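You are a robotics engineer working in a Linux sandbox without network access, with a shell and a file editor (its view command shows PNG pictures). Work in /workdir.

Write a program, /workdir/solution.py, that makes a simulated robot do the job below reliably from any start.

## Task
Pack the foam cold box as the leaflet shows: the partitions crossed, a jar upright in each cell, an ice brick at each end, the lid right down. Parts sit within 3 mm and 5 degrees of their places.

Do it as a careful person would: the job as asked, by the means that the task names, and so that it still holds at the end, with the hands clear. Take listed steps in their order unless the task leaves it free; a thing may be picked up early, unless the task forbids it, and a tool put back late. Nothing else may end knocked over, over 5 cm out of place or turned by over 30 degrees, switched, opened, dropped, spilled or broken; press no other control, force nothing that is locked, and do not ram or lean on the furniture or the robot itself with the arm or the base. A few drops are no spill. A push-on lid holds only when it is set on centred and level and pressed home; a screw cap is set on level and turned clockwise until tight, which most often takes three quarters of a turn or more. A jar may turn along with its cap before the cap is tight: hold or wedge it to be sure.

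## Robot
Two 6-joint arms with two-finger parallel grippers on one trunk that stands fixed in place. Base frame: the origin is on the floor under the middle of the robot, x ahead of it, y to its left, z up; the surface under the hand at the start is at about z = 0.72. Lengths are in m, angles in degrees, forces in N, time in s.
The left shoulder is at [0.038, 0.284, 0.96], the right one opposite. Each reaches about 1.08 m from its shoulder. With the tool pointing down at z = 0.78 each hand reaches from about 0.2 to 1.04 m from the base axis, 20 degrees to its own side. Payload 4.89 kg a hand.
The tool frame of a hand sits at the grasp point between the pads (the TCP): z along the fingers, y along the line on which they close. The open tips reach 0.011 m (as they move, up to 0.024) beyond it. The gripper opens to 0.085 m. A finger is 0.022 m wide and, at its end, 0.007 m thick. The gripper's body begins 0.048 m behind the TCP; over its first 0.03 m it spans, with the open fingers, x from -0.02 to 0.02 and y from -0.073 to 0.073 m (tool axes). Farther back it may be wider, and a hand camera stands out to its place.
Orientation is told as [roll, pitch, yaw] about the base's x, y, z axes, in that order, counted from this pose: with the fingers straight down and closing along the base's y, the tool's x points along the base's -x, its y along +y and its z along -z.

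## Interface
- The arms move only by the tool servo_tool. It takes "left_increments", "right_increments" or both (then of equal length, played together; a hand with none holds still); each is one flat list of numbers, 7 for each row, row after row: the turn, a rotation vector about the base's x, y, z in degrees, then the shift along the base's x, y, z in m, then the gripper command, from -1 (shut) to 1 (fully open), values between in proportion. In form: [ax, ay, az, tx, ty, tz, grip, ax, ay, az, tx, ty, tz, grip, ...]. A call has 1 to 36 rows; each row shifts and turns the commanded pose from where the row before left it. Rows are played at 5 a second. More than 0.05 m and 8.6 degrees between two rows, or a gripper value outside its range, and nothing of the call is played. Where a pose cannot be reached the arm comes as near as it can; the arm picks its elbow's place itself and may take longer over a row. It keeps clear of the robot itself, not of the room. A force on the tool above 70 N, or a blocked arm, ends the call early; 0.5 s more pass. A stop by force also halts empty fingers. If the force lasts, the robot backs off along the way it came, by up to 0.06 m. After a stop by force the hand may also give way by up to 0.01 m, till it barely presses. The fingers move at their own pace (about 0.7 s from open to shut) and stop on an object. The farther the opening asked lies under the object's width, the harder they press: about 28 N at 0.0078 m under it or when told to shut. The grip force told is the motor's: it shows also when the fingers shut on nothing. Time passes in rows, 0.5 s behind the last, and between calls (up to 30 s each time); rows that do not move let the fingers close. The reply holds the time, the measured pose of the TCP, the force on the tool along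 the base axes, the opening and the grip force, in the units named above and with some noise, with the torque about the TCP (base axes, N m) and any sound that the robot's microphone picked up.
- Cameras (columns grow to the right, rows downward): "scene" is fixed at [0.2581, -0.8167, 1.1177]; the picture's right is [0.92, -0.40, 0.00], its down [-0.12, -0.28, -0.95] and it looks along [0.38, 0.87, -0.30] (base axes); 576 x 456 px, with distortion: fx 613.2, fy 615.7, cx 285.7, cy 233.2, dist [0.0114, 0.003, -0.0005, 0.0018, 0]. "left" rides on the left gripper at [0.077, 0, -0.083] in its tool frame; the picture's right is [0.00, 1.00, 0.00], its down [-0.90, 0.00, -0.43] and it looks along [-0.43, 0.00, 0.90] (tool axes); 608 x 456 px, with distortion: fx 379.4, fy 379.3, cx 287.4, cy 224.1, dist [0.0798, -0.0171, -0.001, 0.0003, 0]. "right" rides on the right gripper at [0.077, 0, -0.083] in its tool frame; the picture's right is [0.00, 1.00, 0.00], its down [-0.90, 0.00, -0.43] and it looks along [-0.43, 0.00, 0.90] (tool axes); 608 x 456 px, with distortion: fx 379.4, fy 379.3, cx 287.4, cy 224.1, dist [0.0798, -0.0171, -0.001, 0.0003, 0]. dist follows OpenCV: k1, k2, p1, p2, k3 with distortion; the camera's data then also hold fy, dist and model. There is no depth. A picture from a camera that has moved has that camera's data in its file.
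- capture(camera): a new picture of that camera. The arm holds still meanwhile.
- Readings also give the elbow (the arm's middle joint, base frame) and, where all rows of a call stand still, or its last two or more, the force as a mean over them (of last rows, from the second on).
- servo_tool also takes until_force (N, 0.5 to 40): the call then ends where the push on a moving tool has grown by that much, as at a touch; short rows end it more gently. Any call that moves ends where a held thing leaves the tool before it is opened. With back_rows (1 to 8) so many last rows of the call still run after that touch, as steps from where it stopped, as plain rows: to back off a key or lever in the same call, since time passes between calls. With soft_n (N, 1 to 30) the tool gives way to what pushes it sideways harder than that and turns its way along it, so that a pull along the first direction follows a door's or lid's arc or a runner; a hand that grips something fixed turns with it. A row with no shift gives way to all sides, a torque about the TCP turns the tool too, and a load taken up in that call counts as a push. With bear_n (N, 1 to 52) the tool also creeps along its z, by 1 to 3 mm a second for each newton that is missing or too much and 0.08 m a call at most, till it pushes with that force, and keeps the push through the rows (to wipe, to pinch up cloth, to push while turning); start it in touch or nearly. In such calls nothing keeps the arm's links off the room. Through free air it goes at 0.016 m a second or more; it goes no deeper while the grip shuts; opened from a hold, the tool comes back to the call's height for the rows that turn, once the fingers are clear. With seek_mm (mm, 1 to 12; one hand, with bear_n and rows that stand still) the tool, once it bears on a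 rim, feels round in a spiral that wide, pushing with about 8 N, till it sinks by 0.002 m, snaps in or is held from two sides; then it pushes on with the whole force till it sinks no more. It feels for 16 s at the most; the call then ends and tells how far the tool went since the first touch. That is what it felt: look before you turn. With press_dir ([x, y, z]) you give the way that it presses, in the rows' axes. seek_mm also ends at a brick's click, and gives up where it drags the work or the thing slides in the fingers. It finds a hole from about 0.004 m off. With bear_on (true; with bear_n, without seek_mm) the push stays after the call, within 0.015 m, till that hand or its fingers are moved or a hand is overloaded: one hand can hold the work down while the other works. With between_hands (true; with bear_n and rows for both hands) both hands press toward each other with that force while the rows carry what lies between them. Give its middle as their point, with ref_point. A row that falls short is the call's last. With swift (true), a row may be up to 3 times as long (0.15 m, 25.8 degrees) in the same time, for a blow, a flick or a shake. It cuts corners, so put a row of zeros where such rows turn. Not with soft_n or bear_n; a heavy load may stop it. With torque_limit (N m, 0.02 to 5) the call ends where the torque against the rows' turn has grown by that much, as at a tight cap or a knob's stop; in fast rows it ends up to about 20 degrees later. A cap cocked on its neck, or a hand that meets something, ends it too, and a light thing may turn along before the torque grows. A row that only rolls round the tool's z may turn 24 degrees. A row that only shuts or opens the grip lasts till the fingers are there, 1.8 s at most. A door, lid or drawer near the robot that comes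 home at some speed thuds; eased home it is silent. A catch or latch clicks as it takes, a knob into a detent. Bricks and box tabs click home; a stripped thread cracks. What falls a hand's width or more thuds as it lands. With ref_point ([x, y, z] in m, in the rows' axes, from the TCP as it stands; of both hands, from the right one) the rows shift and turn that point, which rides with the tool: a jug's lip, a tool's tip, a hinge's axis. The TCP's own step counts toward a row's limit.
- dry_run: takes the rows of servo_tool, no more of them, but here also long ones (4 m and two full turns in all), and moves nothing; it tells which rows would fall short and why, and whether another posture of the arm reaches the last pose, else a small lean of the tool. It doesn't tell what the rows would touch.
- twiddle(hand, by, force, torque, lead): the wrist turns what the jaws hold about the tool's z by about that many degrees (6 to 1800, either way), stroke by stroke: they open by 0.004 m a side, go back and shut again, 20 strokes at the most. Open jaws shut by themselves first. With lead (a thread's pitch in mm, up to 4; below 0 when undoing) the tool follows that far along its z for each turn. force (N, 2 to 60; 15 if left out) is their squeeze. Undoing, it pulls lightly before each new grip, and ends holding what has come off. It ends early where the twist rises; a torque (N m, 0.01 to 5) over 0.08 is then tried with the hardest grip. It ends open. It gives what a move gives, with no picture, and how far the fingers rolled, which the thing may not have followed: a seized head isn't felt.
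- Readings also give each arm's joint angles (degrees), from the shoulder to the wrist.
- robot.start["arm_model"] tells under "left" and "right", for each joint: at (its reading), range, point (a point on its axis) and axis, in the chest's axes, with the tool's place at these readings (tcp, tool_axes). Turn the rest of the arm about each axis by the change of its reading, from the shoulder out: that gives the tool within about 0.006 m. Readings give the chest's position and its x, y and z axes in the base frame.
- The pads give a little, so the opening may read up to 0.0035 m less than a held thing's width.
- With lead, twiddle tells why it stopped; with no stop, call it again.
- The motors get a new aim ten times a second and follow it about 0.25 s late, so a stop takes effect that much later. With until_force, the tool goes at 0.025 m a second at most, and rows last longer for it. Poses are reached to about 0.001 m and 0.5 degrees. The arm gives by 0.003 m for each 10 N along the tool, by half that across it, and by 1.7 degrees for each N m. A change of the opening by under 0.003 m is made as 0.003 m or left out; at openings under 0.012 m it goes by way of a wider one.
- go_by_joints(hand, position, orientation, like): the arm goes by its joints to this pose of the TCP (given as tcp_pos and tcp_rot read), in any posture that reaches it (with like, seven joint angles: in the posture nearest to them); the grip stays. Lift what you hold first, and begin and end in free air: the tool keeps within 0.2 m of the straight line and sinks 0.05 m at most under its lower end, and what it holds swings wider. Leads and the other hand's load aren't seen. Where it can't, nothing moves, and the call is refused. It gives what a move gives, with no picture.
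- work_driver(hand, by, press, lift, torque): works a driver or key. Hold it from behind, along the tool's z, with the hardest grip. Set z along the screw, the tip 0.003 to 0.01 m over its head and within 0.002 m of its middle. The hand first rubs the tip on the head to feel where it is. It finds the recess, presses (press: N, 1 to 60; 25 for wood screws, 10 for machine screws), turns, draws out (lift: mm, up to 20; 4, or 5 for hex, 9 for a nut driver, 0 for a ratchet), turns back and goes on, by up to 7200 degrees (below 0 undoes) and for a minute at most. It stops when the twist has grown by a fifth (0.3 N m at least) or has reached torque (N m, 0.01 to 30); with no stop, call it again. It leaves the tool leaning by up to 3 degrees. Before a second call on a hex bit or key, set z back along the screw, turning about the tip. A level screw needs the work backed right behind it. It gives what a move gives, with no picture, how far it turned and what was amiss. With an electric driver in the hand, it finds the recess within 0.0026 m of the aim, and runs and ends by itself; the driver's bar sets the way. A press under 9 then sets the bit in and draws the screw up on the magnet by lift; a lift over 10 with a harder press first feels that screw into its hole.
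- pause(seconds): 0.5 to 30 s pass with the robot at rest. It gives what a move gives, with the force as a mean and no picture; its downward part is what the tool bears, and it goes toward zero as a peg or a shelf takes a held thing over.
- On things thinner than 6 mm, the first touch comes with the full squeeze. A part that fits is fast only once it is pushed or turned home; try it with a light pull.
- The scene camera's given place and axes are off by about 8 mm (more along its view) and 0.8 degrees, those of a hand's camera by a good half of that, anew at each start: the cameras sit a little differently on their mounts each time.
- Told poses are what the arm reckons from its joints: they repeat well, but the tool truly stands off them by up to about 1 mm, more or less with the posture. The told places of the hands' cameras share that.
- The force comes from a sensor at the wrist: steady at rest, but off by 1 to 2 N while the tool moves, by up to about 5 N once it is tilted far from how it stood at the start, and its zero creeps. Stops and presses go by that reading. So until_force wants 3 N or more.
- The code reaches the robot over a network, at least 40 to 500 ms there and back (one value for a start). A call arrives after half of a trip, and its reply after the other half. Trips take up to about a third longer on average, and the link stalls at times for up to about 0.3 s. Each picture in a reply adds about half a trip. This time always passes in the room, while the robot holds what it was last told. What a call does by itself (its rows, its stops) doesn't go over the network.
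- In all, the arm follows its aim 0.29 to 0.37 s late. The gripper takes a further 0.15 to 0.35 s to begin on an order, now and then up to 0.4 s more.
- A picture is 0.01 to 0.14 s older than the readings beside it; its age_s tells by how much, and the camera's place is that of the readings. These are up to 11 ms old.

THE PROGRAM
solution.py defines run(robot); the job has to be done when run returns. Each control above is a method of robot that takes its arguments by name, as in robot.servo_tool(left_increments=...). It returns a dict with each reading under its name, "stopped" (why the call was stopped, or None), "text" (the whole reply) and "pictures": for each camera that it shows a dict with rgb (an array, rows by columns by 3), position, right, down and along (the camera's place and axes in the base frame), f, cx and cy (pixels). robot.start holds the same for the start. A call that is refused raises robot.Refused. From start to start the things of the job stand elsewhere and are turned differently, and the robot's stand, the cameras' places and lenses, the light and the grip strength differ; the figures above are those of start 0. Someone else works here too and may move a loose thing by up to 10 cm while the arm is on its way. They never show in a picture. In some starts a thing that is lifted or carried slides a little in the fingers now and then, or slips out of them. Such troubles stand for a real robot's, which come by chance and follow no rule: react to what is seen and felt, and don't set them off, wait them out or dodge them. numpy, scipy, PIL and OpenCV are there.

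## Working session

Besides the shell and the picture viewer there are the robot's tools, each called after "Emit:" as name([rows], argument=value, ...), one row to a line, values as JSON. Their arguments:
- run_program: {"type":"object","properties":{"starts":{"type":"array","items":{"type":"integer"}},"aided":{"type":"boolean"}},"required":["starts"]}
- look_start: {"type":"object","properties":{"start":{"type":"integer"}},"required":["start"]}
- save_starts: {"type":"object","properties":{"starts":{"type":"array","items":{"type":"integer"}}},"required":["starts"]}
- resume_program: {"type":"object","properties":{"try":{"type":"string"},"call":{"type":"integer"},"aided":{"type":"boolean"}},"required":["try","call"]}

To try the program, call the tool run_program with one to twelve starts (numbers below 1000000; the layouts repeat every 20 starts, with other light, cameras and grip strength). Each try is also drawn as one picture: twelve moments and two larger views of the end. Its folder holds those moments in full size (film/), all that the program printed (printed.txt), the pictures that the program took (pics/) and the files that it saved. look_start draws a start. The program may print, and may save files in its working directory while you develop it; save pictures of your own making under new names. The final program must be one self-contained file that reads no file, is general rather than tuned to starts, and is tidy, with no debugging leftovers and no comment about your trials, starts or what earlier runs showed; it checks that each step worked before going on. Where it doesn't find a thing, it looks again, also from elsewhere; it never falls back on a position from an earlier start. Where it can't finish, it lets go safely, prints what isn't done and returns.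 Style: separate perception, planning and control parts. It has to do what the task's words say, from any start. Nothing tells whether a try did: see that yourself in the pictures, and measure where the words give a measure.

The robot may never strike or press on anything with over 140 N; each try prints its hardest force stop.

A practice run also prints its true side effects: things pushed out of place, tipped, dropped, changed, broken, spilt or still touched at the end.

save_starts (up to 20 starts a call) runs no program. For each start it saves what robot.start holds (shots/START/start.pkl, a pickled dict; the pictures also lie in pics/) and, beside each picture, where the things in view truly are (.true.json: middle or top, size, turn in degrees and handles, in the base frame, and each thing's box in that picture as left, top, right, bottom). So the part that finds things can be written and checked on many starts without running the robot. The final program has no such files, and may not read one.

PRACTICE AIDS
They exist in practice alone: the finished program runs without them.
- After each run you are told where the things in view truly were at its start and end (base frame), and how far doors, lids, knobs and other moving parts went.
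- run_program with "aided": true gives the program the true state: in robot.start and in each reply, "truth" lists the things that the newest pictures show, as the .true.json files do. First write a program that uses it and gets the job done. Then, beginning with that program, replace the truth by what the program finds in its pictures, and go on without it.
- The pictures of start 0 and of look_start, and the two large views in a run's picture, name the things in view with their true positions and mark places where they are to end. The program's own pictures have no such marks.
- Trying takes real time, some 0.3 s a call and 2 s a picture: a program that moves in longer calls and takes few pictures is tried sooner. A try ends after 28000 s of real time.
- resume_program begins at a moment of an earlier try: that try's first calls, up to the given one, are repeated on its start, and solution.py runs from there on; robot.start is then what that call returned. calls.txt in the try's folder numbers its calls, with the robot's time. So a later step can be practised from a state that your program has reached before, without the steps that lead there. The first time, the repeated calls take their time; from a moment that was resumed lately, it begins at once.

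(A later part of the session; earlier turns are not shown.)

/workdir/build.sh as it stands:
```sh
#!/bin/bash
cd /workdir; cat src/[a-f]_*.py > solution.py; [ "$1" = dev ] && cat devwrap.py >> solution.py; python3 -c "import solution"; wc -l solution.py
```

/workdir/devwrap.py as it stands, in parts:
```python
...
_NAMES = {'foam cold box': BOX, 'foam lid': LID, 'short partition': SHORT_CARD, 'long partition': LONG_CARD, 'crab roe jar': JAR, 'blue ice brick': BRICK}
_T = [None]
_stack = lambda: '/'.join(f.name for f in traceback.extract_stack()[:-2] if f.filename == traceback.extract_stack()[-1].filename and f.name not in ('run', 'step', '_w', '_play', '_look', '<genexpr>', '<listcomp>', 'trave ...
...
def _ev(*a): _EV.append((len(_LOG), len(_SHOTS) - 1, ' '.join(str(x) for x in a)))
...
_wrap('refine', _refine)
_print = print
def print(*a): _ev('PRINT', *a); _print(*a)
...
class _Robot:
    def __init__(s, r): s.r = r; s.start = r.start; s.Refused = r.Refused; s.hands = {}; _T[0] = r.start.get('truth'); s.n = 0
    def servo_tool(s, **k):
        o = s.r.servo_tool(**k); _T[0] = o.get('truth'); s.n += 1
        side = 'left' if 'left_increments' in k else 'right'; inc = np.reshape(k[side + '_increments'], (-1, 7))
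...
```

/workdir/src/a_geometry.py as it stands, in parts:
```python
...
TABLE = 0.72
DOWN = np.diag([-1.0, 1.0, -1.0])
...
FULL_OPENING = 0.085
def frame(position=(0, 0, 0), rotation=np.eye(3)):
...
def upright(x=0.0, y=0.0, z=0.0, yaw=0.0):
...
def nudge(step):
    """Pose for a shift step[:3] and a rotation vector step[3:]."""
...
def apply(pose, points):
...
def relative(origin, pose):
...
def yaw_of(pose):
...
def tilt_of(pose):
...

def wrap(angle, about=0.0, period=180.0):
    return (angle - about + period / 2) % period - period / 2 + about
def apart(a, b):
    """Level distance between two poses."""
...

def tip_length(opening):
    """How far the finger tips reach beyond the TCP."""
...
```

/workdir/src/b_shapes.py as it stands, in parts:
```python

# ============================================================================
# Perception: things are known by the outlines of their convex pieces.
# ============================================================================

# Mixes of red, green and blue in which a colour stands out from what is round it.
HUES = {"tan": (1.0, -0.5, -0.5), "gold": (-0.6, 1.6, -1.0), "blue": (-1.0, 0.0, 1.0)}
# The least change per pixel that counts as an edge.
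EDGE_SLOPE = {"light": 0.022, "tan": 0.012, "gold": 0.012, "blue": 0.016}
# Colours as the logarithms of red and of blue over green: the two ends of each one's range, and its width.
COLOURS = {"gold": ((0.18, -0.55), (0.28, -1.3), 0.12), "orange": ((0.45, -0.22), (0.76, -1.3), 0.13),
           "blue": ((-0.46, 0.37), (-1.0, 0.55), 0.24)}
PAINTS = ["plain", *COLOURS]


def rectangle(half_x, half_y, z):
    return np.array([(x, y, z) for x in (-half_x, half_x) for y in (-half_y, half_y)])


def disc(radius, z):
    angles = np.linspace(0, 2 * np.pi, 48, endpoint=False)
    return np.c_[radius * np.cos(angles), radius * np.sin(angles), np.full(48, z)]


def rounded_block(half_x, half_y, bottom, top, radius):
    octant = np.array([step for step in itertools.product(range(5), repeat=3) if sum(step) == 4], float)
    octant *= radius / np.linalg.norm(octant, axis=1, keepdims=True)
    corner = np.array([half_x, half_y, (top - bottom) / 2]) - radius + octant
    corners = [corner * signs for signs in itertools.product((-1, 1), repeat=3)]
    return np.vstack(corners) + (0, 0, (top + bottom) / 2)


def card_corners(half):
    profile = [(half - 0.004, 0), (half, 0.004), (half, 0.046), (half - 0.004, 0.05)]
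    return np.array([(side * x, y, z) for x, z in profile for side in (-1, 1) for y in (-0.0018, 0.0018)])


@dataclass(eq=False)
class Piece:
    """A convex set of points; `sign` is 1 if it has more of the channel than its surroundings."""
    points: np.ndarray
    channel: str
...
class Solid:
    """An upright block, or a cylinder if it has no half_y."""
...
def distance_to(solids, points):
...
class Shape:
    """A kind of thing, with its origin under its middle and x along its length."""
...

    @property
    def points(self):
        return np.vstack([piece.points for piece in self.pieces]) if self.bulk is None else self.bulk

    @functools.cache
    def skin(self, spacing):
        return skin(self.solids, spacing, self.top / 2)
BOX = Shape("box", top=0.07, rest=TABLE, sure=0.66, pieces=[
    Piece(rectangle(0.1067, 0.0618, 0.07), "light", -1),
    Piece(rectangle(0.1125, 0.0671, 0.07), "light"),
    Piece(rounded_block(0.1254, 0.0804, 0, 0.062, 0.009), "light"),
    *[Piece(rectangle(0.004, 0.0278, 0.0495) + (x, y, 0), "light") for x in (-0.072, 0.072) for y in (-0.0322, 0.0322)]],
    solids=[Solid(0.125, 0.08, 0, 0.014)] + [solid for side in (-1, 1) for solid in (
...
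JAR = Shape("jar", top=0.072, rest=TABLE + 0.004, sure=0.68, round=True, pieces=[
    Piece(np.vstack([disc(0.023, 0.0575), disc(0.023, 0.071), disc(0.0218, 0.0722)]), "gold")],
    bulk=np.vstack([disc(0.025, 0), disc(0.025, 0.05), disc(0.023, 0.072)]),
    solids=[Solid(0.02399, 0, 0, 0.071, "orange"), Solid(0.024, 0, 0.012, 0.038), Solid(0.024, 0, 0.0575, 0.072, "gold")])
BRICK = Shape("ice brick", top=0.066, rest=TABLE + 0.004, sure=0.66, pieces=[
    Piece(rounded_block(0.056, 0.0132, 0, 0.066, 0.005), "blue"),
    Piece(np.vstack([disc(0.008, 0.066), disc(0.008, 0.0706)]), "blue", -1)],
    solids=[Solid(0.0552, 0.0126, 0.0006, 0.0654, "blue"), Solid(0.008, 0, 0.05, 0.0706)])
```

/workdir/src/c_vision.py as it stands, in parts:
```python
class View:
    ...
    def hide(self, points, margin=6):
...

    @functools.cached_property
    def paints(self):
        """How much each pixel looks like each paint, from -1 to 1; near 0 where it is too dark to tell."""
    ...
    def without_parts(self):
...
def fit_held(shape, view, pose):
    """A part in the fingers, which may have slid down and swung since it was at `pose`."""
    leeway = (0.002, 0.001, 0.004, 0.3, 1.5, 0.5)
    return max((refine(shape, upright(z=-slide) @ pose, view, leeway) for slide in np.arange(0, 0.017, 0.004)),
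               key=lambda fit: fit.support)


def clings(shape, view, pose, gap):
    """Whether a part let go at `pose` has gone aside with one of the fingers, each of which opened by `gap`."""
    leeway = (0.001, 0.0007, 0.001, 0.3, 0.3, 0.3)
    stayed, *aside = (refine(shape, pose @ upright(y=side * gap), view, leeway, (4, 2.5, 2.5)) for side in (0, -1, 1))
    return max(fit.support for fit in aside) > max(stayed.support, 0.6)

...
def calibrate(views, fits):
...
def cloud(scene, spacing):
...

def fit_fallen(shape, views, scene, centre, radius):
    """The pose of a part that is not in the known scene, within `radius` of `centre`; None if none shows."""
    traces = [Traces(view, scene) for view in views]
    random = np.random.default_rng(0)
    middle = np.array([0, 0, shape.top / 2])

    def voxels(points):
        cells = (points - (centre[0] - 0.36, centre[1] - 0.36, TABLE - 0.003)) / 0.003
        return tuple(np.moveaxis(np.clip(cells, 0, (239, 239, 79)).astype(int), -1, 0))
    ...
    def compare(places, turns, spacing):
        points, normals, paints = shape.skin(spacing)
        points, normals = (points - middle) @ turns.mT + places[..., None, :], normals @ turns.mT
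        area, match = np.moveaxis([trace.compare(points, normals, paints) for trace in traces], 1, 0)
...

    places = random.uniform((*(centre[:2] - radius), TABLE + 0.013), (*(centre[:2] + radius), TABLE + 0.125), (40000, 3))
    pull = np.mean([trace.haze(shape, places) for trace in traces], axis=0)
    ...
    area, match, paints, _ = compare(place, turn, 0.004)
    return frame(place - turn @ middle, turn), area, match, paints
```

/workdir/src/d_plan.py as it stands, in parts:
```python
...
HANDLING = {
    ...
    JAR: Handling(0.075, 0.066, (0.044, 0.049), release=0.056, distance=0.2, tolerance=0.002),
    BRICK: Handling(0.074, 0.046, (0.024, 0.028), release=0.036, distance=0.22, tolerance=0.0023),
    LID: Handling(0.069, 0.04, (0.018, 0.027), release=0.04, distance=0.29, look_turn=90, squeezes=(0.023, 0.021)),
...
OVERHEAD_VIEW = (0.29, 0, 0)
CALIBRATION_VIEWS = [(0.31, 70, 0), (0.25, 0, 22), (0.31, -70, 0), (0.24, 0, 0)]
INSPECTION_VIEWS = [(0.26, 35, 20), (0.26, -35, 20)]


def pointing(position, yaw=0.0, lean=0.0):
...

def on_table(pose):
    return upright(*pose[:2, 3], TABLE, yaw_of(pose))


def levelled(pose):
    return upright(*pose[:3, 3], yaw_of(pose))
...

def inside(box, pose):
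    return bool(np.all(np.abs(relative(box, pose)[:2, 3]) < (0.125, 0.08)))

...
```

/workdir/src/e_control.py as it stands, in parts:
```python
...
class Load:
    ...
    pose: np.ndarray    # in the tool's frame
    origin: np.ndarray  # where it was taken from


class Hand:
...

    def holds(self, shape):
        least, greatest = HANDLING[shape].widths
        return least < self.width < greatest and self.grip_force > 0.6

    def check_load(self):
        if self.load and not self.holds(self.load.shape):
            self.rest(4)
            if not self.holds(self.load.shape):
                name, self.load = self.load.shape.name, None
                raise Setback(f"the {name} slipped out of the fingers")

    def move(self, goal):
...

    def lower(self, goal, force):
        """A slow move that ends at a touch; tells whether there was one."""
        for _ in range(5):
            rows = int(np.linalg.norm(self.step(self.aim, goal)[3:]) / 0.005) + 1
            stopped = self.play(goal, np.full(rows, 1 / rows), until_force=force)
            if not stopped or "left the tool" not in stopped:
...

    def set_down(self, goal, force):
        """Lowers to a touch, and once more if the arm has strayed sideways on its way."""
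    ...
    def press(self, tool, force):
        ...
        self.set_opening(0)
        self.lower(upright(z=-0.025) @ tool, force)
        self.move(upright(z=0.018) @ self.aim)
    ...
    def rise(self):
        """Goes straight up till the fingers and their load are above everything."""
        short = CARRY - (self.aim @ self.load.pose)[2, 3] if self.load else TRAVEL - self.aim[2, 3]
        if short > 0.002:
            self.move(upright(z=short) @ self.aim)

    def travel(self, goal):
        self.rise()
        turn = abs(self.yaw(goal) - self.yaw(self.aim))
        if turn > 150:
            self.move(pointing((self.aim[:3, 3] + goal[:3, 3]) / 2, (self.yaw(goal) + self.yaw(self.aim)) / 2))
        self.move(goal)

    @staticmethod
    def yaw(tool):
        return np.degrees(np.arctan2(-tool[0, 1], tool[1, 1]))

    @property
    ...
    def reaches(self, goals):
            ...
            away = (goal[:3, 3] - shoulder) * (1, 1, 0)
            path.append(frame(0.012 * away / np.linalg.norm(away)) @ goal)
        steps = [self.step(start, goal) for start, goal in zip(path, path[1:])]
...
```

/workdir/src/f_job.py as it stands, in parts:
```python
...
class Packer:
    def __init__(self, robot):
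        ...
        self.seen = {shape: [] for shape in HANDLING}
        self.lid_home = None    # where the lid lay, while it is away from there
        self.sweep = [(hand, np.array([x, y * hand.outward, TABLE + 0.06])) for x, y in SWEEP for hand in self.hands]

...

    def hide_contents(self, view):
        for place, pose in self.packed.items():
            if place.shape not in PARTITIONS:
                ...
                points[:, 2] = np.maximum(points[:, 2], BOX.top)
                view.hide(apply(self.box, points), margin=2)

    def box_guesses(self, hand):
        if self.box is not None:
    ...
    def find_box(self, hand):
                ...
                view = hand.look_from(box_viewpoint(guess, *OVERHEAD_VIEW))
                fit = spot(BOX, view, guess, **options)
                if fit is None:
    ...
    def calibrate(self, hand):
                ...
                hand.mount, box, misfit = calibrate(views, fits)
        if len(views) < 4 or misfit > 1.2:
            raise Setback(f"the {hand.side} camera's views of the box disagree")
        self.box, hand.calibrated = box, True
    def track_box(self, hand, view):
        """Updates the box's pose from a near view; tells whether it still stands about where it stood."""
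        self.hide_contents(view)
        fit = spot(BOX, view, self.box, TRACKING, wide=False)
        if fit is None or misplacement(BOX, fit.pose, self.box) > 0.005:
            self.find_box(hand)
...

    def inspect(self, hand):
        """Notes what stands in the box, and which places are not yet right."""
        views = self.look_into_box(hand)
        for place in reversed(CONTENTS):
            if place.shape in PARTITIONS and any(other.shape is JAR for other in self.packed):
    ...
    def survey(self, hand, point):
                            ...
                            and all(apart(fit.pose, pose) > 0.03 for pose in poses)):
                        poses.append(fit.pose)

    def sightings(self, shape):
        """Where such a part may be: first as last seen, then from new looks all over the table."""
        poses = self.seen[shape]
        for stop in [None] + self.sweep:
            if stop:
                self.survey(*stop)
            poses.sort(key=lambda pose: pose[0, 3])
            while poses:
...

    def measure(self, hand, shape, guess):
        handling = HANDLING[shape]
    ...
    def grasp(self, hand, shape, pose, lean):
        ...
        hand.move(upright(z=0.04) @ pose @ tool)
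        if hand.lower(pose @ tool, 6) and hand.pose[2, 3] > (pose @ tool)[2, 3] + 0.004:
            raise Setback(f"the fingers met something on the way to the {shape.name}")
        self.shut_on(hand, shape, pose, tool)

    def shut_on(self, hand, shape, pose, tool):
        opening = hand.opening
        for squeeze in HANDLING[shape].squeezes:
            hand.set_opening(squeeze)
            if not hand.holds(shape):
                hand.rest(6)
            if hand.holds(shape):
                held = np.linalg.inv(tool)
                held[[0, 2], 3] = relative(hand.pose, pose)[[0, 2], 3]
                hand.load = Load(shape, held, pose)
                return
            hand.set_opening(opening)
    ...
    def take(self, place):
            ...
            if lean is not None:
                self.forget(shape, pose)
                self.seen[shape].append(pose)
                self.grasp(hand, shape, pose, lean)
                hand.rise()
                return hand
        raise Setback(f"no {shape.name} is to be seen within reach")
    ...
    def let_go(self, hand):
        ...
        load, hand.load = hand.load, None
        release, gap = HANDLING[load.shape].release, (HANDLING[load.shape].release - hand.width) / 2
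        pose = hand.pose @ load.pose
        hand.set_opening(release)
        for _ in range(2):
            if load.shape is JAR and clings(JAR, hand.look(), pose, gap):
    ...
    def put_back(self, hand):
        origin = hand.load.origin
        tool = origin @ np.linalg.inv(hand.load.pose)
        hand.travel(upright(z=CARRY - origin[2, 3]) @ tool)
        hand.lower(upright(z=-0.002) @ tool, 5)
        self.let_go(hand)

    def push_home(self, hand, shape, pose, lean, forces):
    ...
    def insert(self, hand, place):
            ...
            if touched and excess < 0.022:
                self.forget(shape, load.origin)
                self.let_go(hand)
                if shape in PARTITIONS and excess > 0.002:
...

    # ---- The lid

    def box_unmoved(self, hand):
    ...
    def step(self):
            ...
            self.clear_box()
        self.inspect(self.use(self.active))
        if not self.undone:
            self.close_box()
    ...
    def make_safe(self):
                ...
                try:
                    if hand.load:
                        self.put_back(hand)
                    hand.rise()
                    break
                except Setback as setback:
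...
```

```bash
cd /workdir && cp -r src tmp/src_011 && python3 - <<'E'
def sub(f,*pairs):
    s=open(f).read()
    for a,b in pairs:
        assert a in s,(f,a)
        s=s.replace(a,b)
    open(f,'w').write(s)

sub('src/a_geometry.py',('''def wrap(''','''def twist_of(tool):
    """A tool's yaw, apart from its lean."""
    *_, z, w = Rotation.from_matrix(tool[:3, :3] @ DOWN).as_quat(canonical=True)
    return np.degrees(2 * np.arctan2(z, w))


def wrap('''))
sub('src/b_shapes.py',('''    @functools.cache
    def skin''','''    @property
    def middle(self):
        return np.array([0, 0, self.top / 2])

    @functools.cache
    def skin'''))
sub('src/c_vision.py',
('''    leeway = (0.002, 0.001, 0.004, 0.3, 1.5, 0.5)
    return max((refine(shape, upright(z=-slide) @ pose, view, leeway) for slide in np.arange(0, 0.017, 0.004)),
               key=lambda fit: fit.support)
''','''    leeway, best = (0.002, 0.001, 0.004, 0.3, 1.5, 0.5), None
    for swing in (0, -6, 6, -12, 12):
        swung = pose @ nudge((0, 0, shape.top, 0, swing, 0)) @ upright(z=-shape.top)
        for slide in np.arange(0, 0.017, 0.004):
            fit = refine(shape, upright(z=-slide) @ swung, view, leeway)
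            best = fit if best is None or fit.support > best.support + 0.05 * bool(swing) else best
        if best.support > 0.8:
            break
    return best
'''),
('''def clings(shape, view, pose, gap):
    """Whether a part let go at `pose` has gone aside with one of the fingers, each of which opened by `gap`."""
    leeway = (0.001, 0.0007, 0.001, 0.3, 0.3, 0.3)
    stayed, *aside = (refine(shape, pose @ upright(y=side * gap), view, leeway, (4, 2.5, 2.5)) for side in (0, -1, 1))
''','''def clings(shape, view, pose, gap):
    """Whether a part let go at `pose` has gone aside with one of the fingers, which opened by the vector `gap`."""
    leeway = (0.001, 0.0007, 0.001, 0.3, 0.3, 0.3)
    stayed, *aside = (refine(shape, frame(side * gap) @ pose, view, leeway, (4, 2.5, 2.5)) for side in (0, -1, 1))
'''),
('''def fit_fallen(shape, views, scene, centre, radius):
    """The pose of a part that is not in the known scene, within `radius` of `centre`; None if none shows."""''',
'''def fit_fallen(shape, views, scene, around, half_x, half_y):
    """The pose of a part that is not in the known scene, in a rectangle round a pose; None if none shows."""'''),
('''    middle = np.array([0, 0, shape.top / 2])

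''','''
'''),("(points - middle) @","(points - shape.middle) @"),
("(centre[0] - 0.36, centre[1] - 0.36, TABLE - 0.003)","on_table(around)[:3, 3] + (0.36, 0.36, 0.003)"),
("random.uniform((*(centre[:2] - radius), TABLE + 0.013), (*(centre[:2] + radius), TABLE + 0.125), (40000, 3))",
 "apply(on_table(around), random.uniform((-half_x, -half_y, 0.013), (half_x, half_y, 0.125), (40000, 3)))"),
('''    return frame(place - turn @ middle, turn), area, match, paints
''','''    matched = (area * match)[:, paints > 0].sum() / len(views)
    share = matched / (area[:, paints > 0].sum() / len(views) + 1e-9)
    _note(shape, matched, share, frame(place - turn @ shape.middle, turn))
    return frame(place - turn @ shape.middle, turn) if matched > 200 and share > 0.4 else None


def _note(*a):
    pass
'''))
s=open('src/a_geometry.py').read()
a=s.index('def tip_length')
open('src/a_geometry.py','w').write(s[:a]+'''def on_table(pose):
    return upright(*pose[:2, 3], TABLE, yaw_of(pose))


'''+s[a:])
sub('src/d_plan.py',('''def on_table(pose):
    return upright(*pose[:2, 3], TABLE, yaw_of(pose))


''',''),
('BRICK: Handling(0.074,','BRICK: Handling(0.069,'),
('[(0.31, 70, 0), (0.25, 0, 22), (0.31, -70, 0), (0.24, 0, 0)]','[(0.31, 70, 0), (0.31, -70, 0), (0.24, 0, 0), (0.26, -20, 20)]'),
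('''INSPECTION_VIEWS = [(0.26, 35, 20), (0.26, -35, 20)]
''','''INSPECTION_VIEWS = [(0.26, 35, 20), (0.26, -35, 20)]
FALLEN_VIEWS = [(0.27, 65, 12), (0.27, 0, -44), (0.27, -65, 12)]
'''))
open('src/d_plan.py','a').write('''

# ============================================================================
# Planning for a fallen part: how to take it, turn it and stand it up again.
# ============================================================================

MOST_SLANT = 36     # a part can be stood up by a tool that leans so much from its axis


@functools.cache
def gripper(width, opening):
    """The room that the hand takes up while it shuts from `opening` to `width`, in the tool's frame."""
    tip, inner, outer = tip_length(width), width / 2, opening / 2
    solids = [Solid(0.02, outer + 0.031, -0.08, -0.048), Solid(0.045, 0, -0.2, -0.078),
              Solid(0.035, 0.025, -0.115, -0.062, x=0.068)]
    for half_x, thickness, back in ((0.011, 0.008, 0), (0.012, 0.015, 0.012), (0.02, 0.03, 0.038)):
        solids += [Solid(half_x, (outer + thickness - inner) / 2, -0.05, tip - back, y=side * (outer + thickness + inner) / 2)
                   for side in (-1, 1)]
    return Shape("gripper", [], solids, top=0, rest=0, sure=0)


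def clearance(shape, pose, points):
    return distance_to(shape.solids, apply(np.linalg.inv(pose), points)).min()


@dataclass(eq=False)
class Grip:
    tool: np.ndarray    # in the part's frame
    width: float
    opening: float
    flaw: float         # grows as the hold is shallower, tighter to enter and farther off the part's middle

    @property
    def slant(self):
        return 180 - tilt_of(self.tool)

    @property
    def room(self):
        return gripper(self.width, self.opening)


@functools.cache
def grips_on(shape):
    """The ways to hold a jar or a brick, from all sides."""
    if shape.round:
        pinches = [((0, 0, z), upright(yaw=yaw), 0.047 if z > 0.055 else 0.05)
                   for z in (0.012, 0.024, 0.036, 0.063) for yaw in range(0, 360, 15)]
    else:
        pinches = [((x, 0, z), upright(yaw=yaw), 0.026)
                   for x in (-0.04, -0.02, 0, 0.02, 0.04) for z in (0.014, 0.033, 0.056) for yaw in (0, 180)]
        pinches += [((x, 0, 0.033), nudge((0, 0, 0, roll, 0, 0)), 0.066)
                    for x in (-0.04, -0.023, 0.023, 0.04) for roll in (-90, 90)]
    grips = []
    for (point, axes, width), angle, depth in itertools.product(pinches, range(0, 360, 15), (0.012, 0.005)):
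        tool = frame(point) @ axes @ nudge((0, 0, 0, 0, angle, 0)) @ upright(z=depth - tip_length(width))
        if apply(np.linalg.inv(tool), shape.points)[:, 2].min() > -0.04:
            flaw = np.linalg.norm(np.subtract(point, shape.middle)) / 0.05 + (depth < 0.01)
            grips += [Grip(tool, width, width + 0.018, flaw), Grip(tool, width, width + 0.009, flaw + 0.8)]
    return grips


def pickups(shape, pose, obstacles, tried):
    """Grips that get at a part lying at `pose`, the best first; those like the `tried` tool poses come late."""
    def cost(grip):
        tool = pose @ grip.tool
        likeness = sum(np.exp(-np.linalg.norm(relative(tool, other) - np.eye(4)) ** 2) for other in tried)
        handovers = np.digitize(grip.slant, (MOST_SLANT, 125))
        return grip.flaw + ((180 - tilt_of(tool)) / 18) ** 2 + (twist_of(tool) / 180) ** 2 + 2 * handovers + 3 * likeness

    obstacles = obstacles[np.linalg.norm(obstacles - pose[:3, 3], axis=1) < 0.22]
    obstacles = np.vstack([obstacles, (0, 0, 0)])
    for grip in sorted((grip for grip in grips_on(shape) if tilt_of(pose @ grip.tool) > 138), key=cost):
        tool = pose @ grip.tool
        if (abs(twist_of(tool)) < 140 and apply(tool, grip.room.skin(0.004)[0])[:, 2].min() > TABLE + 0.007
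                and clearance(grip.room, tool, obstacles) > 0.001):
            yield grip


def handover(shape, held, outward):
    """A grip nearer to the part's top for the other hand, and how to turn the part for it; None if there is none.

    The two tools then lean toward each other, each from its own side.
    """
    giver = apply(held.tool, held.room.skin(0.004)[0])
    grips = [grip for grip in grips_on(shape)
             if grip.slant < held.slant - 30 and -0.55 < grip.tool[:3, 2] @ held.tool[:3, 2] < 0.35]
    options = []
    for grip in sorted(grips, key=lambda grip: grip.flaw + grip.slant / 12)[:400]:
        half = np.arccos(grip.tool[:3, 2] @ held.tool[:3, 2]) / 2
        wanted = [(0, side * outward * np.sin(half), -np.cos(half)) for side in (-1, 1)]
        turn = frame(rotation=Rotation.align_vectors(wanted, [held.tool[:3, 2], grip.tool[:3, 2]])[0].as_matrix())
        twists = np.abs([twist_of(turn @ held.tool), twist_of(turn @ grip.tool)])
        if twists.max() < 125:
            options.append((grip.flaw + grip.slant / 12 + twists[1] / 180, grip, turn))
    for _, grip, turn in sorted(options, key=lambda option: option[0]):
        if clearance(grip.room, grip.tool, giver) > 0.005:
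            return grip, turn @ frame(-shape.middle)
    return None


def resting_places(shape, grip, homes, obstacles):
    """Where to set down a part held by this grip, the best first: upright if the grip allows it, else as it hangs."""
    options = []
    for rank, home in enumerate(homes):
        if grip.slant < MOST_SLANT:
            turns = [upright(yaw=yaw_of(home) + yaw) for yaw in range(0, 360, 30 if shape.round else 180)]
        else:
            turns = [frame(rotation=pointing((0, 0, 0), yaw)[:3, :3] @ grip.tool[:3, :3].T) for yaw in (-90, 90)]
        for turn in turns:
            pose = upright(*home[:2, 3]) @ turn @ frame(-shape.middle)
            pose = upright(z=shape.rest - apply(pose, shape.points)[:, 2].min()) @ pose
            room = min(clearance(shape, pose, obstacles), clearance(grip.room, pose @ grip.tool, obstacles), 0.012)
            options.append((rank / 4 + (twist_of(pose @ grip.tool) / 120) ** 2 - room / 0.003, pose))
    return [pose for _, pose in sorted(options, key=lambda option: option[0])]
''')

sub('src/e_control.py',
('''    origin: np.ndarray  # where it was taken from
''','''    origin: np.ndarray  # where it may be set down again
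    release: float      # opening to let go
'''),
('''    def holds(self, shape):
        least, greatest = HANDLING[shape].widths
        return least < self.width < greatest and self.grip_force > 0.6

    def check_load(self):
        if self.load and not self.holds(self.load.shape):
            self.rest(4)
            if not self.holds(self.load.shape):
                name, self.load = self.load.shape.name, None
                raise Setback(f"the {name} slipped out of the fingers")
''','''    def holds(self, least, greatest=FULL_OPENING):
        if not (least < self.width < greatest and self.grip_force > 0.6):
            self.rest(6)
        return least < self.width < greatest and self.grip_force > 0.6

    def check_load(self):
        if self.load and not self.holds(min(HANDLING[self.load.shape].widths[0], 0.01)):
            name, self.load = self.load.shape.name, None
            raise Setback(f"the {name} slipped out of the fingers")
'''),
('''    def lower(self, goal, force):
        """A slow move that ends at a touch; tells whether there was one."""
        for _ in range(5):
            rows = int(np.linalg.norm(self.step(self.aim, goal)[3:]) / 0.005) + 1
''','''    def lower(self, goal, force, pace=0.005):
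        """A slow move that ends at a touch; tells whether there was one."""
        for _ in range(5):
            rows = int(np.linalg.norm(self.step(self.aim, goal)[3:]) / pace) + 1
'''),
('''    def set_down(''','''    def feel_toward(self, goal, force):
        """Moves the open fingers round a part; tells whether they got there."""
        return not self.lower(goal, force) or relative(self.pose, goal)[2, 3] < 0.005

    def set_down('''),
("self.lower(upright(z=-0.025) @ tool, force)","self.lower(upright(z=-0.025) @ tool, force, pace=0.0025)"),
('''        short = CARRY - (self.aim @ self.load.pose)[2, 3] if self.load else TRAVEL - self.aim[2, 3]
        if short > 0.002:
''','''        short = TRAVEL - self.aim[2, 3]
        if self.load:
            short = CARRY - apply(self.aim @ self.load.pose, self.load.shape.points)[:, 2].min()
        if short > 0.002:
'''),
('''        turn = abs(self.yaw(goal) - self.yaw(self.aim))
        if turn > 150:
            self.move(pointing((self.aim[:3, 3] + goal[:3, 3]) / 2, (self.yaw(goal) + self.yaw(self.aim)) / 2))
        self.move(goal)

    @staticmethod
    def yaw(tool):
        return np.degrees(np.arctan2(-tool[0, 1], tool[1, 1]))
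''','''        for pose in self.route(self.aim, goal):
            self.move(pose)

    @staticmethod
    def route(start, goal):
        """The poses to pass, so that the wrist does not turn the short way round into its stop."""
        if abs(twist_of(goal) - twist_of(start)) < 150:
            return [goal]
        return [pointing((start[:3, 3] + goal[:3, 3]) / 2, (twist_of(goal) + twist_of(start)) / 2), goal]
'''),
("path.append(frame(0.012 * away / np.linalg.norm(away)) @ goal)","path += self.route(path[-1], frame(0.012 * away / np.linalg.norm(away)) @ goal)"),
)

sub('src/f_job.py',
('''        self.lid_home = None    # where the lid lay, while it is away from there
''','''        self.homes = {shape: [] for shape in HANDLING}  # where parts were taken from
        self.tried = []     # tool poses from which a fallen part could not be taken
        self.lid_home = None    # where the lid lay, while it is away from there
'''),
('''    def hide_contents(self, view):
        for place''','''    def without_contents(self, view):
        view = view.without_parts()
        for place'''),
('''                view.hide(apply(self.box, points), margin=2)
''','''                view.hide(apply(self.box, points), margin=2)
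        return view
'''),
("fit = spot(BOX, view, guess, **options)","fit = spot(BOX, view.without_parts(), guess, **options)"),
('''        if len(views) < 4 or misfit > 1.2:
''','''        if len(views) > 4 and misfit > 0.6:
            hand.mount, box, misfit = min((calibrate(views[:left_out] + views[left_out + 1:], fits[:left_out] + fits[left_out + 1:])
                                           for left_out in range(len(views))), key=lambda result: result[2])
        if len(views) < 4 or misfit > 1.2:
'''),
('''        self.hide_contents(view)
        fit = spot(BOX, view, self.box, TRACKING, wide=False)
''','''        fit = spot(BOX, self.without_contents(view), self.box, TRACKING, wide=False)
'''),
("            fit = spot(BOX, view, self.box, TRACKING, wide=False)","            fit = spot(BOX, view.without_parts(), self.box, TRACKING, wide=False)"),
('''        self.hide_contents(view)
        fit = refine(BOX, self.box, view, TRACKING''','''        fit = refine(BOX, self.box, self.without_contents(view), TRACKING'''),
('''    def inspect(self, hand):
        """Notes what stands in the box, and which places are not yet right."""
        views = self.look_into_box(hand)
''','''    def inspect(self, views):
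        """Notes what stands in the box, and which places are not yet right."""
'''),
('''                        poses.append(fit.pose)

''','''                        poses.append(fit.pose)
        return view

'''),
('''        poses = self.seen[shape]
        for stop in [None] + self.sweep:
            if stop:
                self.survey(*stop)
''','''        poses, stops = self.seen[shape], self.sweep
        if self.homes[shape]:
            stops = sorted(stops, key=lambda stop: np.linalg.norm(stop[1] - self.homes[shape][-1][:3, 3]))
        for stop in [None] + stops:
            if stop:
                view = self.survey(*stop)
                if shape in (JAR, BRICK) and self.homes[JAR] and not poses:
                    self.retrieve(shape, fit_fallen(shape, [view], self.scene(), upright(*stop[1]), 0.22, 0.28))
'''),
('''    def measure(self''','''    def note(self, shape, pose):
        self.forget(shape, pose)
        self.seen[shape].append(pose)

    def measure(self'''),
('''        if hand.lower(pose @ tool, 6) and hand.pose[2, 3] > (pose @ tool)[2, 3] + 0.004:
''','''        if not hand.feel_toward(pose @ tool, 6):
'''),
('''    def shut_on(self, hand, shape, pose, tool):
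        opening = hand.opening
        for squeeze in HANDLING[shape].squeezes:
            hand.set_opening(squeeze)
            if not hand.holds(shape):
                hand.rest(6)
            if hand.holds(shape):
                held = np.linalg.inv(tool)
                held[[0, 2], 3] = relative(hand.pose, pose)[[0, 2], 3]
                hand.load = Load(shape, held, pose)
''','''    def shut_on(self, hand, shape, pose, tool, width=None):
        """Shuts on a part from the tool pose `tool` in its frame, across its usual width or the one given."""
        opening, handling = hand.opening, HANDLING[shape]
        widths, release = ((width - 0.005, width + 0.004), opening) if width else (handling.widths, handling.release)
        for squeeze in handling.squeezes:
            hand.set_opening(squeeze)
            if hand.holds(*widths):
                held = np.linalg.inv(tool)
                held[[0, 2], 3] = relative(hand.pose, pose)[[0, 2], 3]
                hand.load = Load(shape, held, pose, release)
'''),
('''                self.forget(shape, pose)
                self.seen[shape].append(pose)
                self.grasp(hand, shape, pose, lean)
                hand.rise()
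''','''                self.note(shape, pose)
                self.grasp(hand, shape, pose, lean)
                self.homes[shape] = [home for home in self.homes[shape] if apart(home, pose) > 0.03] + [pose]
                hand.rise()
                self.forget(shape, pose)
'''),
('''        release, gap = HANDLING[load.shape].release, (HANDLING[load.shape].release - hand.width) / 2
        pose = hand.pose @ load.pose
        hand.set_opening(release)
''','''        pose, gap = hand.pose @ load.pose, hand.pose[:3, 1] * (load.release - hand.width) / 2
        hand.set_opening(load.release)
'''),("                hand.set_opening(release)","                hand.set_opening(load.release)"),
('''        origin = hand.load.origin
        tool = origin @ np.linalg.inv(hand.load.pose)
        hand.travel(upright(z=CARRY - origin[2, 3]) @ tool)
        hand.lower(upright(z=-0.002) @ tool, 5)
        self.let_go(hand)
''','''        shape, origin = hand.load.shape, hand.load.origin
        tool = origin @ np.linalg.inv(hand.load.pose)
        hand.travel(upright(z=CARRY - TABLE) @ tool)
        hand.lower(upright(z=-0.002 if shape in PARTITIONS else -0.01) @ tool, 5)
        self.let_go(hand)
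        if tilt_of(origin) < 1:
            self.note(shape, origin)
'''),
('''                self.forget(shape, load.origin)
''',''),
('''    # ---- The lid
''','''    # ---- A jar or brick that has fallen over

    def scene(self):
        return [(BOX, self.box), *[(place.shape, self.box @ pose) for place, pose in self.packed.items()],
                *[(shape, pose) for shape, poses in self.seen.items() for pose in poses]]

    def choose_pickup(self, shape, pose):
        """A hand and its grip: if possible one from which the part can be stood up, else any that shifts it."""
        grips = list(itertools.islice(pickups(shape, pose, cloud(self.scene(), 0.004)[0], self.tried), 80))
        near = self.nearer_hand(pose)
        for hand, choosy in ((near, True), (self.other(near), True), (near, False)):
            usable = (grip for grip in grips
                      if not choosy or grip.slant < MOST_SLANT or handover(shape, grip, hand.outward))
            for grip in itertools.islice(usable, 8):
                if hand.reaches([upright(z=0.12) @ pose @ grip.tool, pose @ grip.tool]):
                    return hand, grip
        raise Setback(f"the fallen {shape.name} cannot be got at")

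    def choose_resting_place(self, hand, shape, grip):
        homes = self.homes[shape] or [upright(*np.mean([home[:3, 3] for home in self.homes[JAR]], axis=0))]
        places = resting_places(shape, grip, homes, cloud(self.scene(), 0.004)[0])
        return next((pose for pose in places[:6] if hand.reaches([pose @ grip.tool])), places[0])

    def close_in(self, hand, shape, pose, grip, standoff):
        """Comes at a part along the fingers and shuts on it; backs off if that fails."""
        tool = pose @ grip.tool
        hand.opening = grip.opening
        hand.travel(tool @ upright(z=-standoff))
        try:
            if not hand.feel_toward(tool, 5):
                raise Setback(f"the fingers met something on the way to the fallen {shape.name}")
            self.shut_on(hand, shape, pose, grip.tool, grip.width)
        except Setback:
            self.tried.append(tool)
            hand.move(tool @ upright(z=-standoff))
            raise

    def hand_over(self, giver, grip, turn):
        """Has the other hand take the part by this grip, above where it is to stand; gives that hand."""
        taker, load = self.other(giver), giver.load
        for share in (0, 0.5, 1):
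            pose = upright(*(1 - share) * load.origin[:2, 3] + (share * 0.58, 0), TABLE + 0.18) @ turn
            if giver.reaches([pose @ np.linalg.inv(load.pose)]) and taker.reaches([pose @ grip.tool]):
                break
        else:
            raise Setback(f"the hands cannot pass the {load.shape.name}")
        giver.move(at_height(giver.aim, max(giver.aim[2, 3], TABLE + 0.18)))
        giver.travel(pose @ np.linalg.inv(load.pose))
        self.close_in(taker, load.shape, pose, grip, 0.07)
        giver.load = None
        giver.set_opening(load.release)
        taker.load.origin = self.choose_resting_place(taker, load.shape, grip)
        giver.move(giver.aim @ upright(z=-0.08))
        return self.use(taker)

    def retrieve(self, shape, guess):
        """Picks up a part seen lying at `guess` and stands it where its kind stood; tells whether there was one."""
        if guess is None:
            return False
        hand, centre = self.use(self.nearer_hand(guess)), apply(guess, shape.middle)
        views = [hand.look_from(viewpoint(centre, *station)) for station in FALLEN_VIEWS]
        pose = fit_fallen(shape, views, self.scene(), upright(*centre), 0.05, 0.05)
        if pose is None:
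            return False
        hand, grip = self.choose_pickup(shape, pose)
        tool = pose @ grip.tool
        self.close_in(self.use(hand), shape, pose, grip, max(0.05, (tool[2, 3] - TRAVEL) / tool[2, 2]))
        hand.load.origin = self.choose_resting_place(hand, shape, grip)
        hand.rise()
        while grip.slant >= MOST_SLANT and (plan := handover(shape, grip, hand.outward)):
            hand, grip = self.hand_over(hand, *plan), plan[0]
        self.put_back(hand)
        return True

    # ---- The lid
'''),
('''        self.inspect(self.use(self.active))
''','''        views = self.look_into_box(self.use(self.active))
        self.inspect(views)
        for shape in (BRICK, JAR):
            if self.homes[shape] and any(place.shape is shape and place not in self.packed for place in CONTENTS):
                guess = fit_fallen(shape, [view for view, _ in views], self.scene(), self.box, 0.13, 0.085)
                if guess is not None and inside(self.box, guess @ frame(shape.middle), 0.02) and self.retrieve(shape, guess):
                    return False
'''),
('''                    if hand.load:
                        self.put_back(hand)
''','''                    if hand.load:
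                        self.use(hand)
                        self.put_back(hand)
'''),
)
sub('src/d_plan.py',('''def inside(box, pose):
    return bool(np.all(np.abs(relative(box, pose)[:2, 3]) < (0.125, 0.08)))''','''def inside(box, pose, margin=0.0):
    return bool(np.all(np.abs(relative(box, pose)[:2, 3]) - margin < (0.125, 0.08)))'''))

s=open('devwrap.py').read()
s=s.replace("_print = print",'''def _note(shape, matched, share, pose):
    c = apply(pose, shape.middle); T = [t for t in _T[0] or [] if _NAMES.get(t['name']) is shape]
    t = min(T, key=lambda t: np.linalg.norm(c - t['centre'])) if T else None
    _ev('fallen', _stack(), shape.name, 'm%.0f s%.2f' % (matched, share), c.round(3), 'tilt %.0f' % tilt_of(pose), t and ('err', ((c - t['centre']) * 1000).round(0), t['tilt']))
_cp = Packer.choose_pickup
def _w(s, shape, pose):
    h, g = _cp(s, shape, pose); t = pose @ g.tool
    _ev('pickup', h.side, 'lean %.0f twist %.0f slant %.0f' % (180 - tilt_of(t), twist_of(t), g.slant), g.width, round(g.opening, 3), apply(g.tool, (0, 0, tip_length(g.width))).round(3)); return h, g
Packer.choose_pickup = _w
_ho = Packer.hand_over
def _w(s, giver, g, turn):
    _ev('handover', giver.side, 'slant %.0f twists %.0f %.0f' % (g.slant, twist_of(turn @ np.linalg.inv(giver.load.pose)), twist_of(turn @ g.tool)), g.width, round(g.opening, 3), apply(g.tool, (0, 0, tip_length(g.width))).round(3))
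    return _ho(s, giver, g, turn)
Packer.hand_over = _w
_DROPS = 0
_print = print''')
s=s.replace('''_T[0] = r.start.get('truth'); s.n = 0
    def servo_tool(s, **k):
''','''_T[0] = r.start.get('truth'); s.n = 0; s.loads = []; s.rows = 0
    def sabotage(s, k):
        if not hasattr(s, 'rng'):
            s.rng = np.random.default_rng(int(s.start['pictures']['left']['rgb'].sum())); s.drops = {int(i): s.rng.uniform(3.5, 15) for i in s.rng.choice(8, _DROPS, replace=False)}
        side = 'left' if 'left_increments' in k else 'right'; h = s.hands[side]; tag = _stack()
        if not h.load or h.load.shape not in (JAR, BRICK) or 'retrieve' in tag or not tag.startswith(('take/rise', 'insert/move')): return
        if not any(l is h.load for l in s.loads): s.loads.append(h.load); s.rows = 0
        at = s.drops.get(len(s.loads) - 1); inc = np.reshape(k[side + '_increments'], (-1, 7))
        if at is not None and s.rows + len(inc) > at:
            j = max(int(at - s.rows), 0); inc = np.vstack([inc, np.tile([0, 0, 0, 0, 0, 0, -1.], (3, 1))]); inc[j:j + 3, 6] = 2 * (h.width + 0.004) / .085 - 1
            k[side + '_increments'] = inc[:36].ravel().tolist(); del s.drops[len(s.loads) - 1]; _ev('PRINT Setback-dropper', h.load.shape.name, tag, j, len(inc))
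        s.rows += len(inc)
    def servo_tool(s, **k):
        if _DROPS: s.sabotage(k)
''')
open('devwrap.py','w').write(s)
open('build.sh','w').write('''#!/bin/bash
cd /workdir; cat src/[a-f]_*.py > solution.py; [ "$1" = dev ] && sed "s/^_DROPS = 0/_DROPS = ${2:-0}/" devwrap.py >> solution.py; python3 -c "import solution"; wc -l solution.py
''')
E
./build.sh dev 3 && cat > t17.py <<'E'
from solution import *
import time
box=upright(.72,0,.72,90)
full=[(BOX,box)]+[(p.shape,box@p.pose) for p in CONTENTS[:6]]
def lying(shape,c,rot):
    T=frame(c)@nudge((0,0,0,*rot))@frame(-shape.middle); return T
cases=[('jar lying %d'%y,JAR,frame((.7,-.25,.749))@upright(yaw=y)@nudge((0,0,0,0,90,0))@frame(-JAR.middle),full[:6]) for y in (0,70,180,250)]
cases+=[('brick flat %d'%y,BRICK,frame((.7,-.25,.7372))@upright(yaw=y)@nudge((0,0,0,90,0,0))@frame(-BRICK.middle),full) for y in (0,70,180,250)]
cases+=[('jar inv',JAR,box@CONTENTS[5].pose@frame((0,0,.072),DOWN),full[:6]),('brick end',BRICK,lying(BRICK,(.7,-.25,.78),(0,90,0)),full),('jar 50',JAR,lying(JAR,(.7,-.25,.77),(0,50,0)),full),('brick 60',BRICK,lying(BRICK,(.7,-.25,.755),(60,0,0)),full),('brick inv',BRICK,box@CONTENTS[6].pose@frame((0,0,.0706),DOWN),full)]
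d=lambda g:'slant %.0f w%.3f o%.3f tip %s'%(g.slant,g.width,g.opening,apply(g.tool,(0,0,tip_length(g.width))).round(3))
for n,sh,pose,sc in cases:
    t0=time.time(); G=list(itertools.islice(pickups(sh,pose,cloud(sc,.004)[0],[]),80)); t1=time.time()
    out='%s: %d grips'%(n,len(G))
    for o in (-1,1):
        for i,g in enumerate(G):
            h=handover(sh,g,o) if g.slant>=MOST_SLANT else None
            if h or g.slant<MOST_SLANT: break
        else: continue
        t=pose@g.tool; out+=' out %d #%d lean %.0f twist %.0f '%(o,i,180-tilt_of(t),twist_of(t))+d(g)
        while h:
            out+='\n     -> '+d(h[0])+' twists %.0f %.0f lean %.0f'%(twist_of(h[1]@g.tool),twist_of(h[1]@h[0].tool),180-tilt_of(h[1]@g.tool)); g=h[0]; o=-o
            h=handover(sh,g,o) if g.slant>=MOST_SLANT else None
        break
    print(out,'%.1f %.1fs'%(t1-t0,time.time()-t1))
E
python3 t17.py
```

```text
1657 solution.py
jar lying 0: 80 grips out -1 #0 lean 0 twist 0 slant 90 w0.050 o0.068 tip [0.012 0.    0.036]
     -> slant 0 w0.050 o0.068 tip [-0.    -0.     0.024] twists 90 -0 lean 45 0.5 0.1s
jar lying 70: 80 grips out -1 #0 lean 0 twist 70 slant 90 w0.050 o0.068 tip [0.012 0.    0.036]
     -> slant 0 w0.050 o0.068 tip [-0.    -0.     0.024] twists 90 -0 lean 45 0.1 0.1s
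jar lying 180: 80 grips out -1 #0 lean 0 twist -0 slant 90 w0.050 o0.068 tip [ 0.012 -0.     0.036]
     -> slant 0 w0.050 o0.068 tip [-0.    -0.     0.024] twists -90 -0 lean 45 0.1 0.1s
jar lying 250: 80 grips out -1 #0 lean 0 twist 70 slant 90 w0.050 o0.068 tip [ 0.012 -0.     0.036]
     -> slant 0 w0.050 o0.068 tip [-0.    -0.     0.024] twists -90 -0 lean 45 0.2 0.1s
brick flat 0: 36 grips out 1 #0 lean 0 twist 0 slant 90 w0.066 o0.084 tip [-0.023 -0.005  0.033]
     -> slant 0 w0.026 o0.044 tip [0.04  0.    0.021] twists 0 -0 lean 45 0.2 2.6s
brick flat 70: 64 grips out -1 #2 lean 0 twist -110 slant 90 w0.066 o0.084 tip [-0.023 -0.005  0.033]
     -> slant 0 w0.026 o0.044 tip [0.04  0.    0.021] twists -0 0 lean 45 0.1 0.2s
brick flat 180: 36 grips out -1 #0 lean 0 twist -0 slant 90 w0.066 o0.084 tip [-0.023 -0.005  0.033]
     -> slant 0 w0.026 o0.044 tip [0.04  0.    0.021] twists -0 0 lean 45 0.0 0.1s
brick flat 250: 64 grips out -1 #0 lean 0 twist 70 slant 90 w0.066 o0.084 tip [-0.023 -0.005  0.033]
     -> slant 0 w0.026 o0.044 tip [0.04  0.    0.021] twists -0 0 lean 45 0.1 0.1s
jar inv: 23 grips out -1 #0 lean 0 twist -30 slant 180 w0.050 o0.068 tip [0.    0.    0.017]
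     -> slant 60 w0.050 o0.068 tip [-0.003 -0.01   0.03 ] twists -45 -90 lean 60 2.5 0.3s
brick end: 80 grips out -1 #0 lean 0 twist 0 slant 90 w0.026 o0.044 tip [-0.008  0.     0.033]
     -> slant 0 w0.026 o0.044 tip [0.02  0.    0.021] twists 90 90 lean 45 0.2 0.1s
jar 50: 80 grips out -1 #0 lean 20 twist 0 slant 30 w0.050 o0.068 tip [0.006 0.    0.026] 0.1 0.0s
brick 60: 12 grips out 1 #0 lean 30 twist 0 slant 90 w0.066 o0.075 tip [-0.023 -0.005  0.033]
     -> slant 0 w0.026 o0.044 tip [0.04  0.    0.021] twists 0 -0 lean 45 0.0 0.9s
brick inv: 0 grips 0.4 0.0s
```

```bash
cd /workdir && cat > sub.py <<'E'
def sub(f,*pairs):
    s=open(f).read()
    for a,b in pairs:
        assert a in s,(f,a)
        s=s.replace(a,b)
    open(f,'w').write(s)
def between(f,a,b,new):
    s=open(f).read(); i=s.index(a); j=s.index(b,i) if b else len(s)
    open(f,'w').write(s[:i]+new+s[j:])
E
python3 - <<'E'
from sub import *
between('src/d_plan.py','def handover(','def resting_places','''@functools.cache
def handovers(shape, held, outward):
    """Grips that the hands take in turn till one can stand the part up, each with the part's turn for passing it.

    The two tools then lean toward each other, each from its own side. None if there is no such way.
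    """
    if held.slant < MOST_SLANT:
        return []
    giver = apply(held.tool, held.room.skin(0.005)[0])
    grips = [grip for grip in grips_on(shape) if grip.slant < held.slant - 25 and not MOST_SLANT < grip.slant < 70
             and -0.55 < grip.tool[:3, 2] @ held.tool[:3, 2] < 0.3]
    options = []
    for grip in sorted(grips, key=lambda grip: grip.flaw + grip.slant / 12)[:300]:
        half = np.arccos(grip.tool[:3, 2] @ held.tool[:3, 2]) / 2
        wanted = [(0, side * outward * np.sin(half), -np.cos(half)) for side in (-1, 1)]
        turn = frame(rotation=Rotation.align_vectors(wanted, [held.tool[:3, 2], grip.tool[:3, 2]])[0].as_matrix())
        twists = np.abs([twist_of(turn @ held.tool), twist_of(turn @ grip.tool)])
        room = min(clearance(grip.room, grip.tool, giver), 0.014) if twists.max() < 125 else 0
        if room > 0.005:
            options.append((grip.flaw + grip.slant / 12 + twists[1] / 180 - room / 0.005, grip, turn))
    for _, grip, turn in sorted(options, key=lambda option: option[0])[:6]:
        rest = handovers(shape, grip, -outward)
        if rest is not None:
            return [(grip, turn @ frame(-shape.middle)), *rest]
    return None


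''')
sub('src/d_plan.py',("for z in (0.014, 0.033, 0.056)","for z in (0.007, 0.02, 0.033, 0.046, 0.059)"),
("for z in (0.012, 0.024, 0.036, 0.063)","for z in (0.012, 0.027, 0.045, 0.063)"),
('''    @property
    def slant''','''    @functools.cached_property
    def slant'''))
sub('src/f_job.py',("if not choosy or grip.slant < MOST_SLANT or handover(shape, grip, hand.outward))","if not choosy or handovers(shape, grip, hand.outward) is not None)"),
('''        while grip.slant >= MOST_SLANT and (plan := handover(shape, grip, hand.outward)):
            hand, grip = self.hand_over(hand, *plan), plan[0]
''','''        for passing in handovers(shape, grip, hand.outward) or []:
            hand = self.hand_over(hand, *passing)
'''))
between('t17.py',"    for o in (-1,1):","    print(out",'''    for o in (-1,1):
        for i,g in enumerate(G):
            H=handovers(sh,g,o)
            if H is not None: break
        else: continue
        t=pose@g.tool; out+=' out %d #%d lean %.0f twist %.0f '%(o,i,180-tilt_of(t),twist_of(t))+d(g)
        for h in H:
            out+='\\n     -> '+d(h[0])+' twists %.0f %.0f lean %.0f'%(twist_of(h[1]@g.tool),twist_of(h[1]@h[0].tool),180-tilt_of(h[1]@g.tool))+' room %.3f'%clearance(h[0].room,h[0].tool,apply(g.tool,g.room.skin(.003)[0])); g=h[0]
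        break
''')
E
./build.sh dev 3; python3 t17.py
```

```text
1662 solution.py
jar lying 0: 80 grips out -1 #0 lean 0 twist 0 slant 90 w0.050 o0.068 tip [0.012 0.    0.027]
     -> slant 0 w0.047 o0.065 tip [-0.    -0.     0.051] twists 90 -0 lean 45 room 0.015 0.5 0.3s
jar lying 70: 80 grips out -1 #0 lean 0 twist 70 slant 90 w0.050 o0.068 tip [0.012 0.    0.027]
     -> slant 0 w0.047 o0.065 tip [-0.    -0.     0.051] twists 90 -0 lean 45 room 0.015 0.1 0.0s
jar lying 180: 80 grips out -1 #0 lean 0 twist -0 slant 90 w0.050 o0.068 tip [ 0.012 -0.     0.027]
     -> slant 0 w0.047 o0.065 tip [-0.     0.     0.051] twists -90 -90 lean 45 room 0.012 0.1 0.2s
jar lying 250: 80 grips out -1 #0 lean 0 twist 70 slant 90 w0.050 o0.068 tip [ 0.012 -0.     0.027]
     -> slant 0 w0.047 o0.065 tip [-0.     0.     0.051] twists -90 -90 lean 45 room 0.012 0.1 0.0s
brick flat 0: 36 grips out 1 #0 lean 0 twist 0 slant 90 w0.066 o0.084 tip [-0.023 -0.005  0.033]
     -> slant 0 w0.026 o0.044 tip [0.04  0.    0.034] twists 0 -0 lean 45 room 0.016 0.2 1.8s
brick flat 70: 64 grips out -1 #2 lean 0 twist -110 slant 90 w0.066 o0.084 tip [-0.023 -0.005  0.033]
     -> slant 0 w0.026 o0.044 tip [0.04  0.    0.021] twists -0 0 lean 45 room 0.019 0.1 0.1s
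brick flat 180: 36 grips out -1 #0 lean 0 twist -0 slant 90 w0.066 o0.084 tip [-0.023 -0.005  0.033]
     -> slant 0 w0.026 o0.044 tip [0.04  0.    0.021] twists -0 0 lean 45 room 0.019 0.0 0.0s
brick flat 250: 64 grips out -1 #0 lean 0 twist 70 slant 90 w0.066 o0.084 tip [-0.023 -0.005  0.033]
     -> slant 0 w0.026 o0.044 tip [0.04  0.    0.021] twists -0 0 lean 45 room 0.019 0.1 0.0s
jar inv: 23 grips out -1 #0 lean 0 twist -30 slant 180 w0.050 o0.068 tip [0.    0.    0.017]
     -> slant 75 w0.050 o0.068 tip [ 0.006 -0.01   0.024] twists 0 90 lean 53 room 0.014
     -> slant 0 w0.047 o0.065 tip [-0.     0.     0.051] twists -90 90 lean 38 room 0.008 2.1 0.4s
brick end: 80 grips out -1 #0 lean 0 twist 0 slant 90 w0.026 o0.044 tip [-0.008  0.     0.033]
     -> slant 0 w0.026 o0.044 tip [0.02  0.    0.021] twists 90 90 lean 45 room 0.016 0.2 0.3s
jar 50: 80 grips out -1 #0 lean 20 twist 0 slant 30 w0.050 o0.068 tip [0.006 0.    0.035] 0.1 0.0s
brick 60: 12 grips out 1 #0 lean 30 twist 0 slant 90 w0.066 o0.075 tip [-0.023 -0.005  0.033]
     -> slant 0 w0.026 o0.044 tip [0.04  0.    0.034] twists 0 -0 lean 45 room 0.020 0.0 0.3s
brick inv: 2 grips out -1 #0 lean 0 twist 0 slant 180 w0.026 o0.044 tip [0.    0.    0.012]
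     -> slant 75 w0.026 o0.044 tip [-0.008  0.     0.043] twists 90 90 lean 52 room 0.020
     -> slant 0 w0.026 o0.044 tip [0.02  0.    0.034] twists -90 -90 lean 38 room 0.013 0.7 0.4s
```

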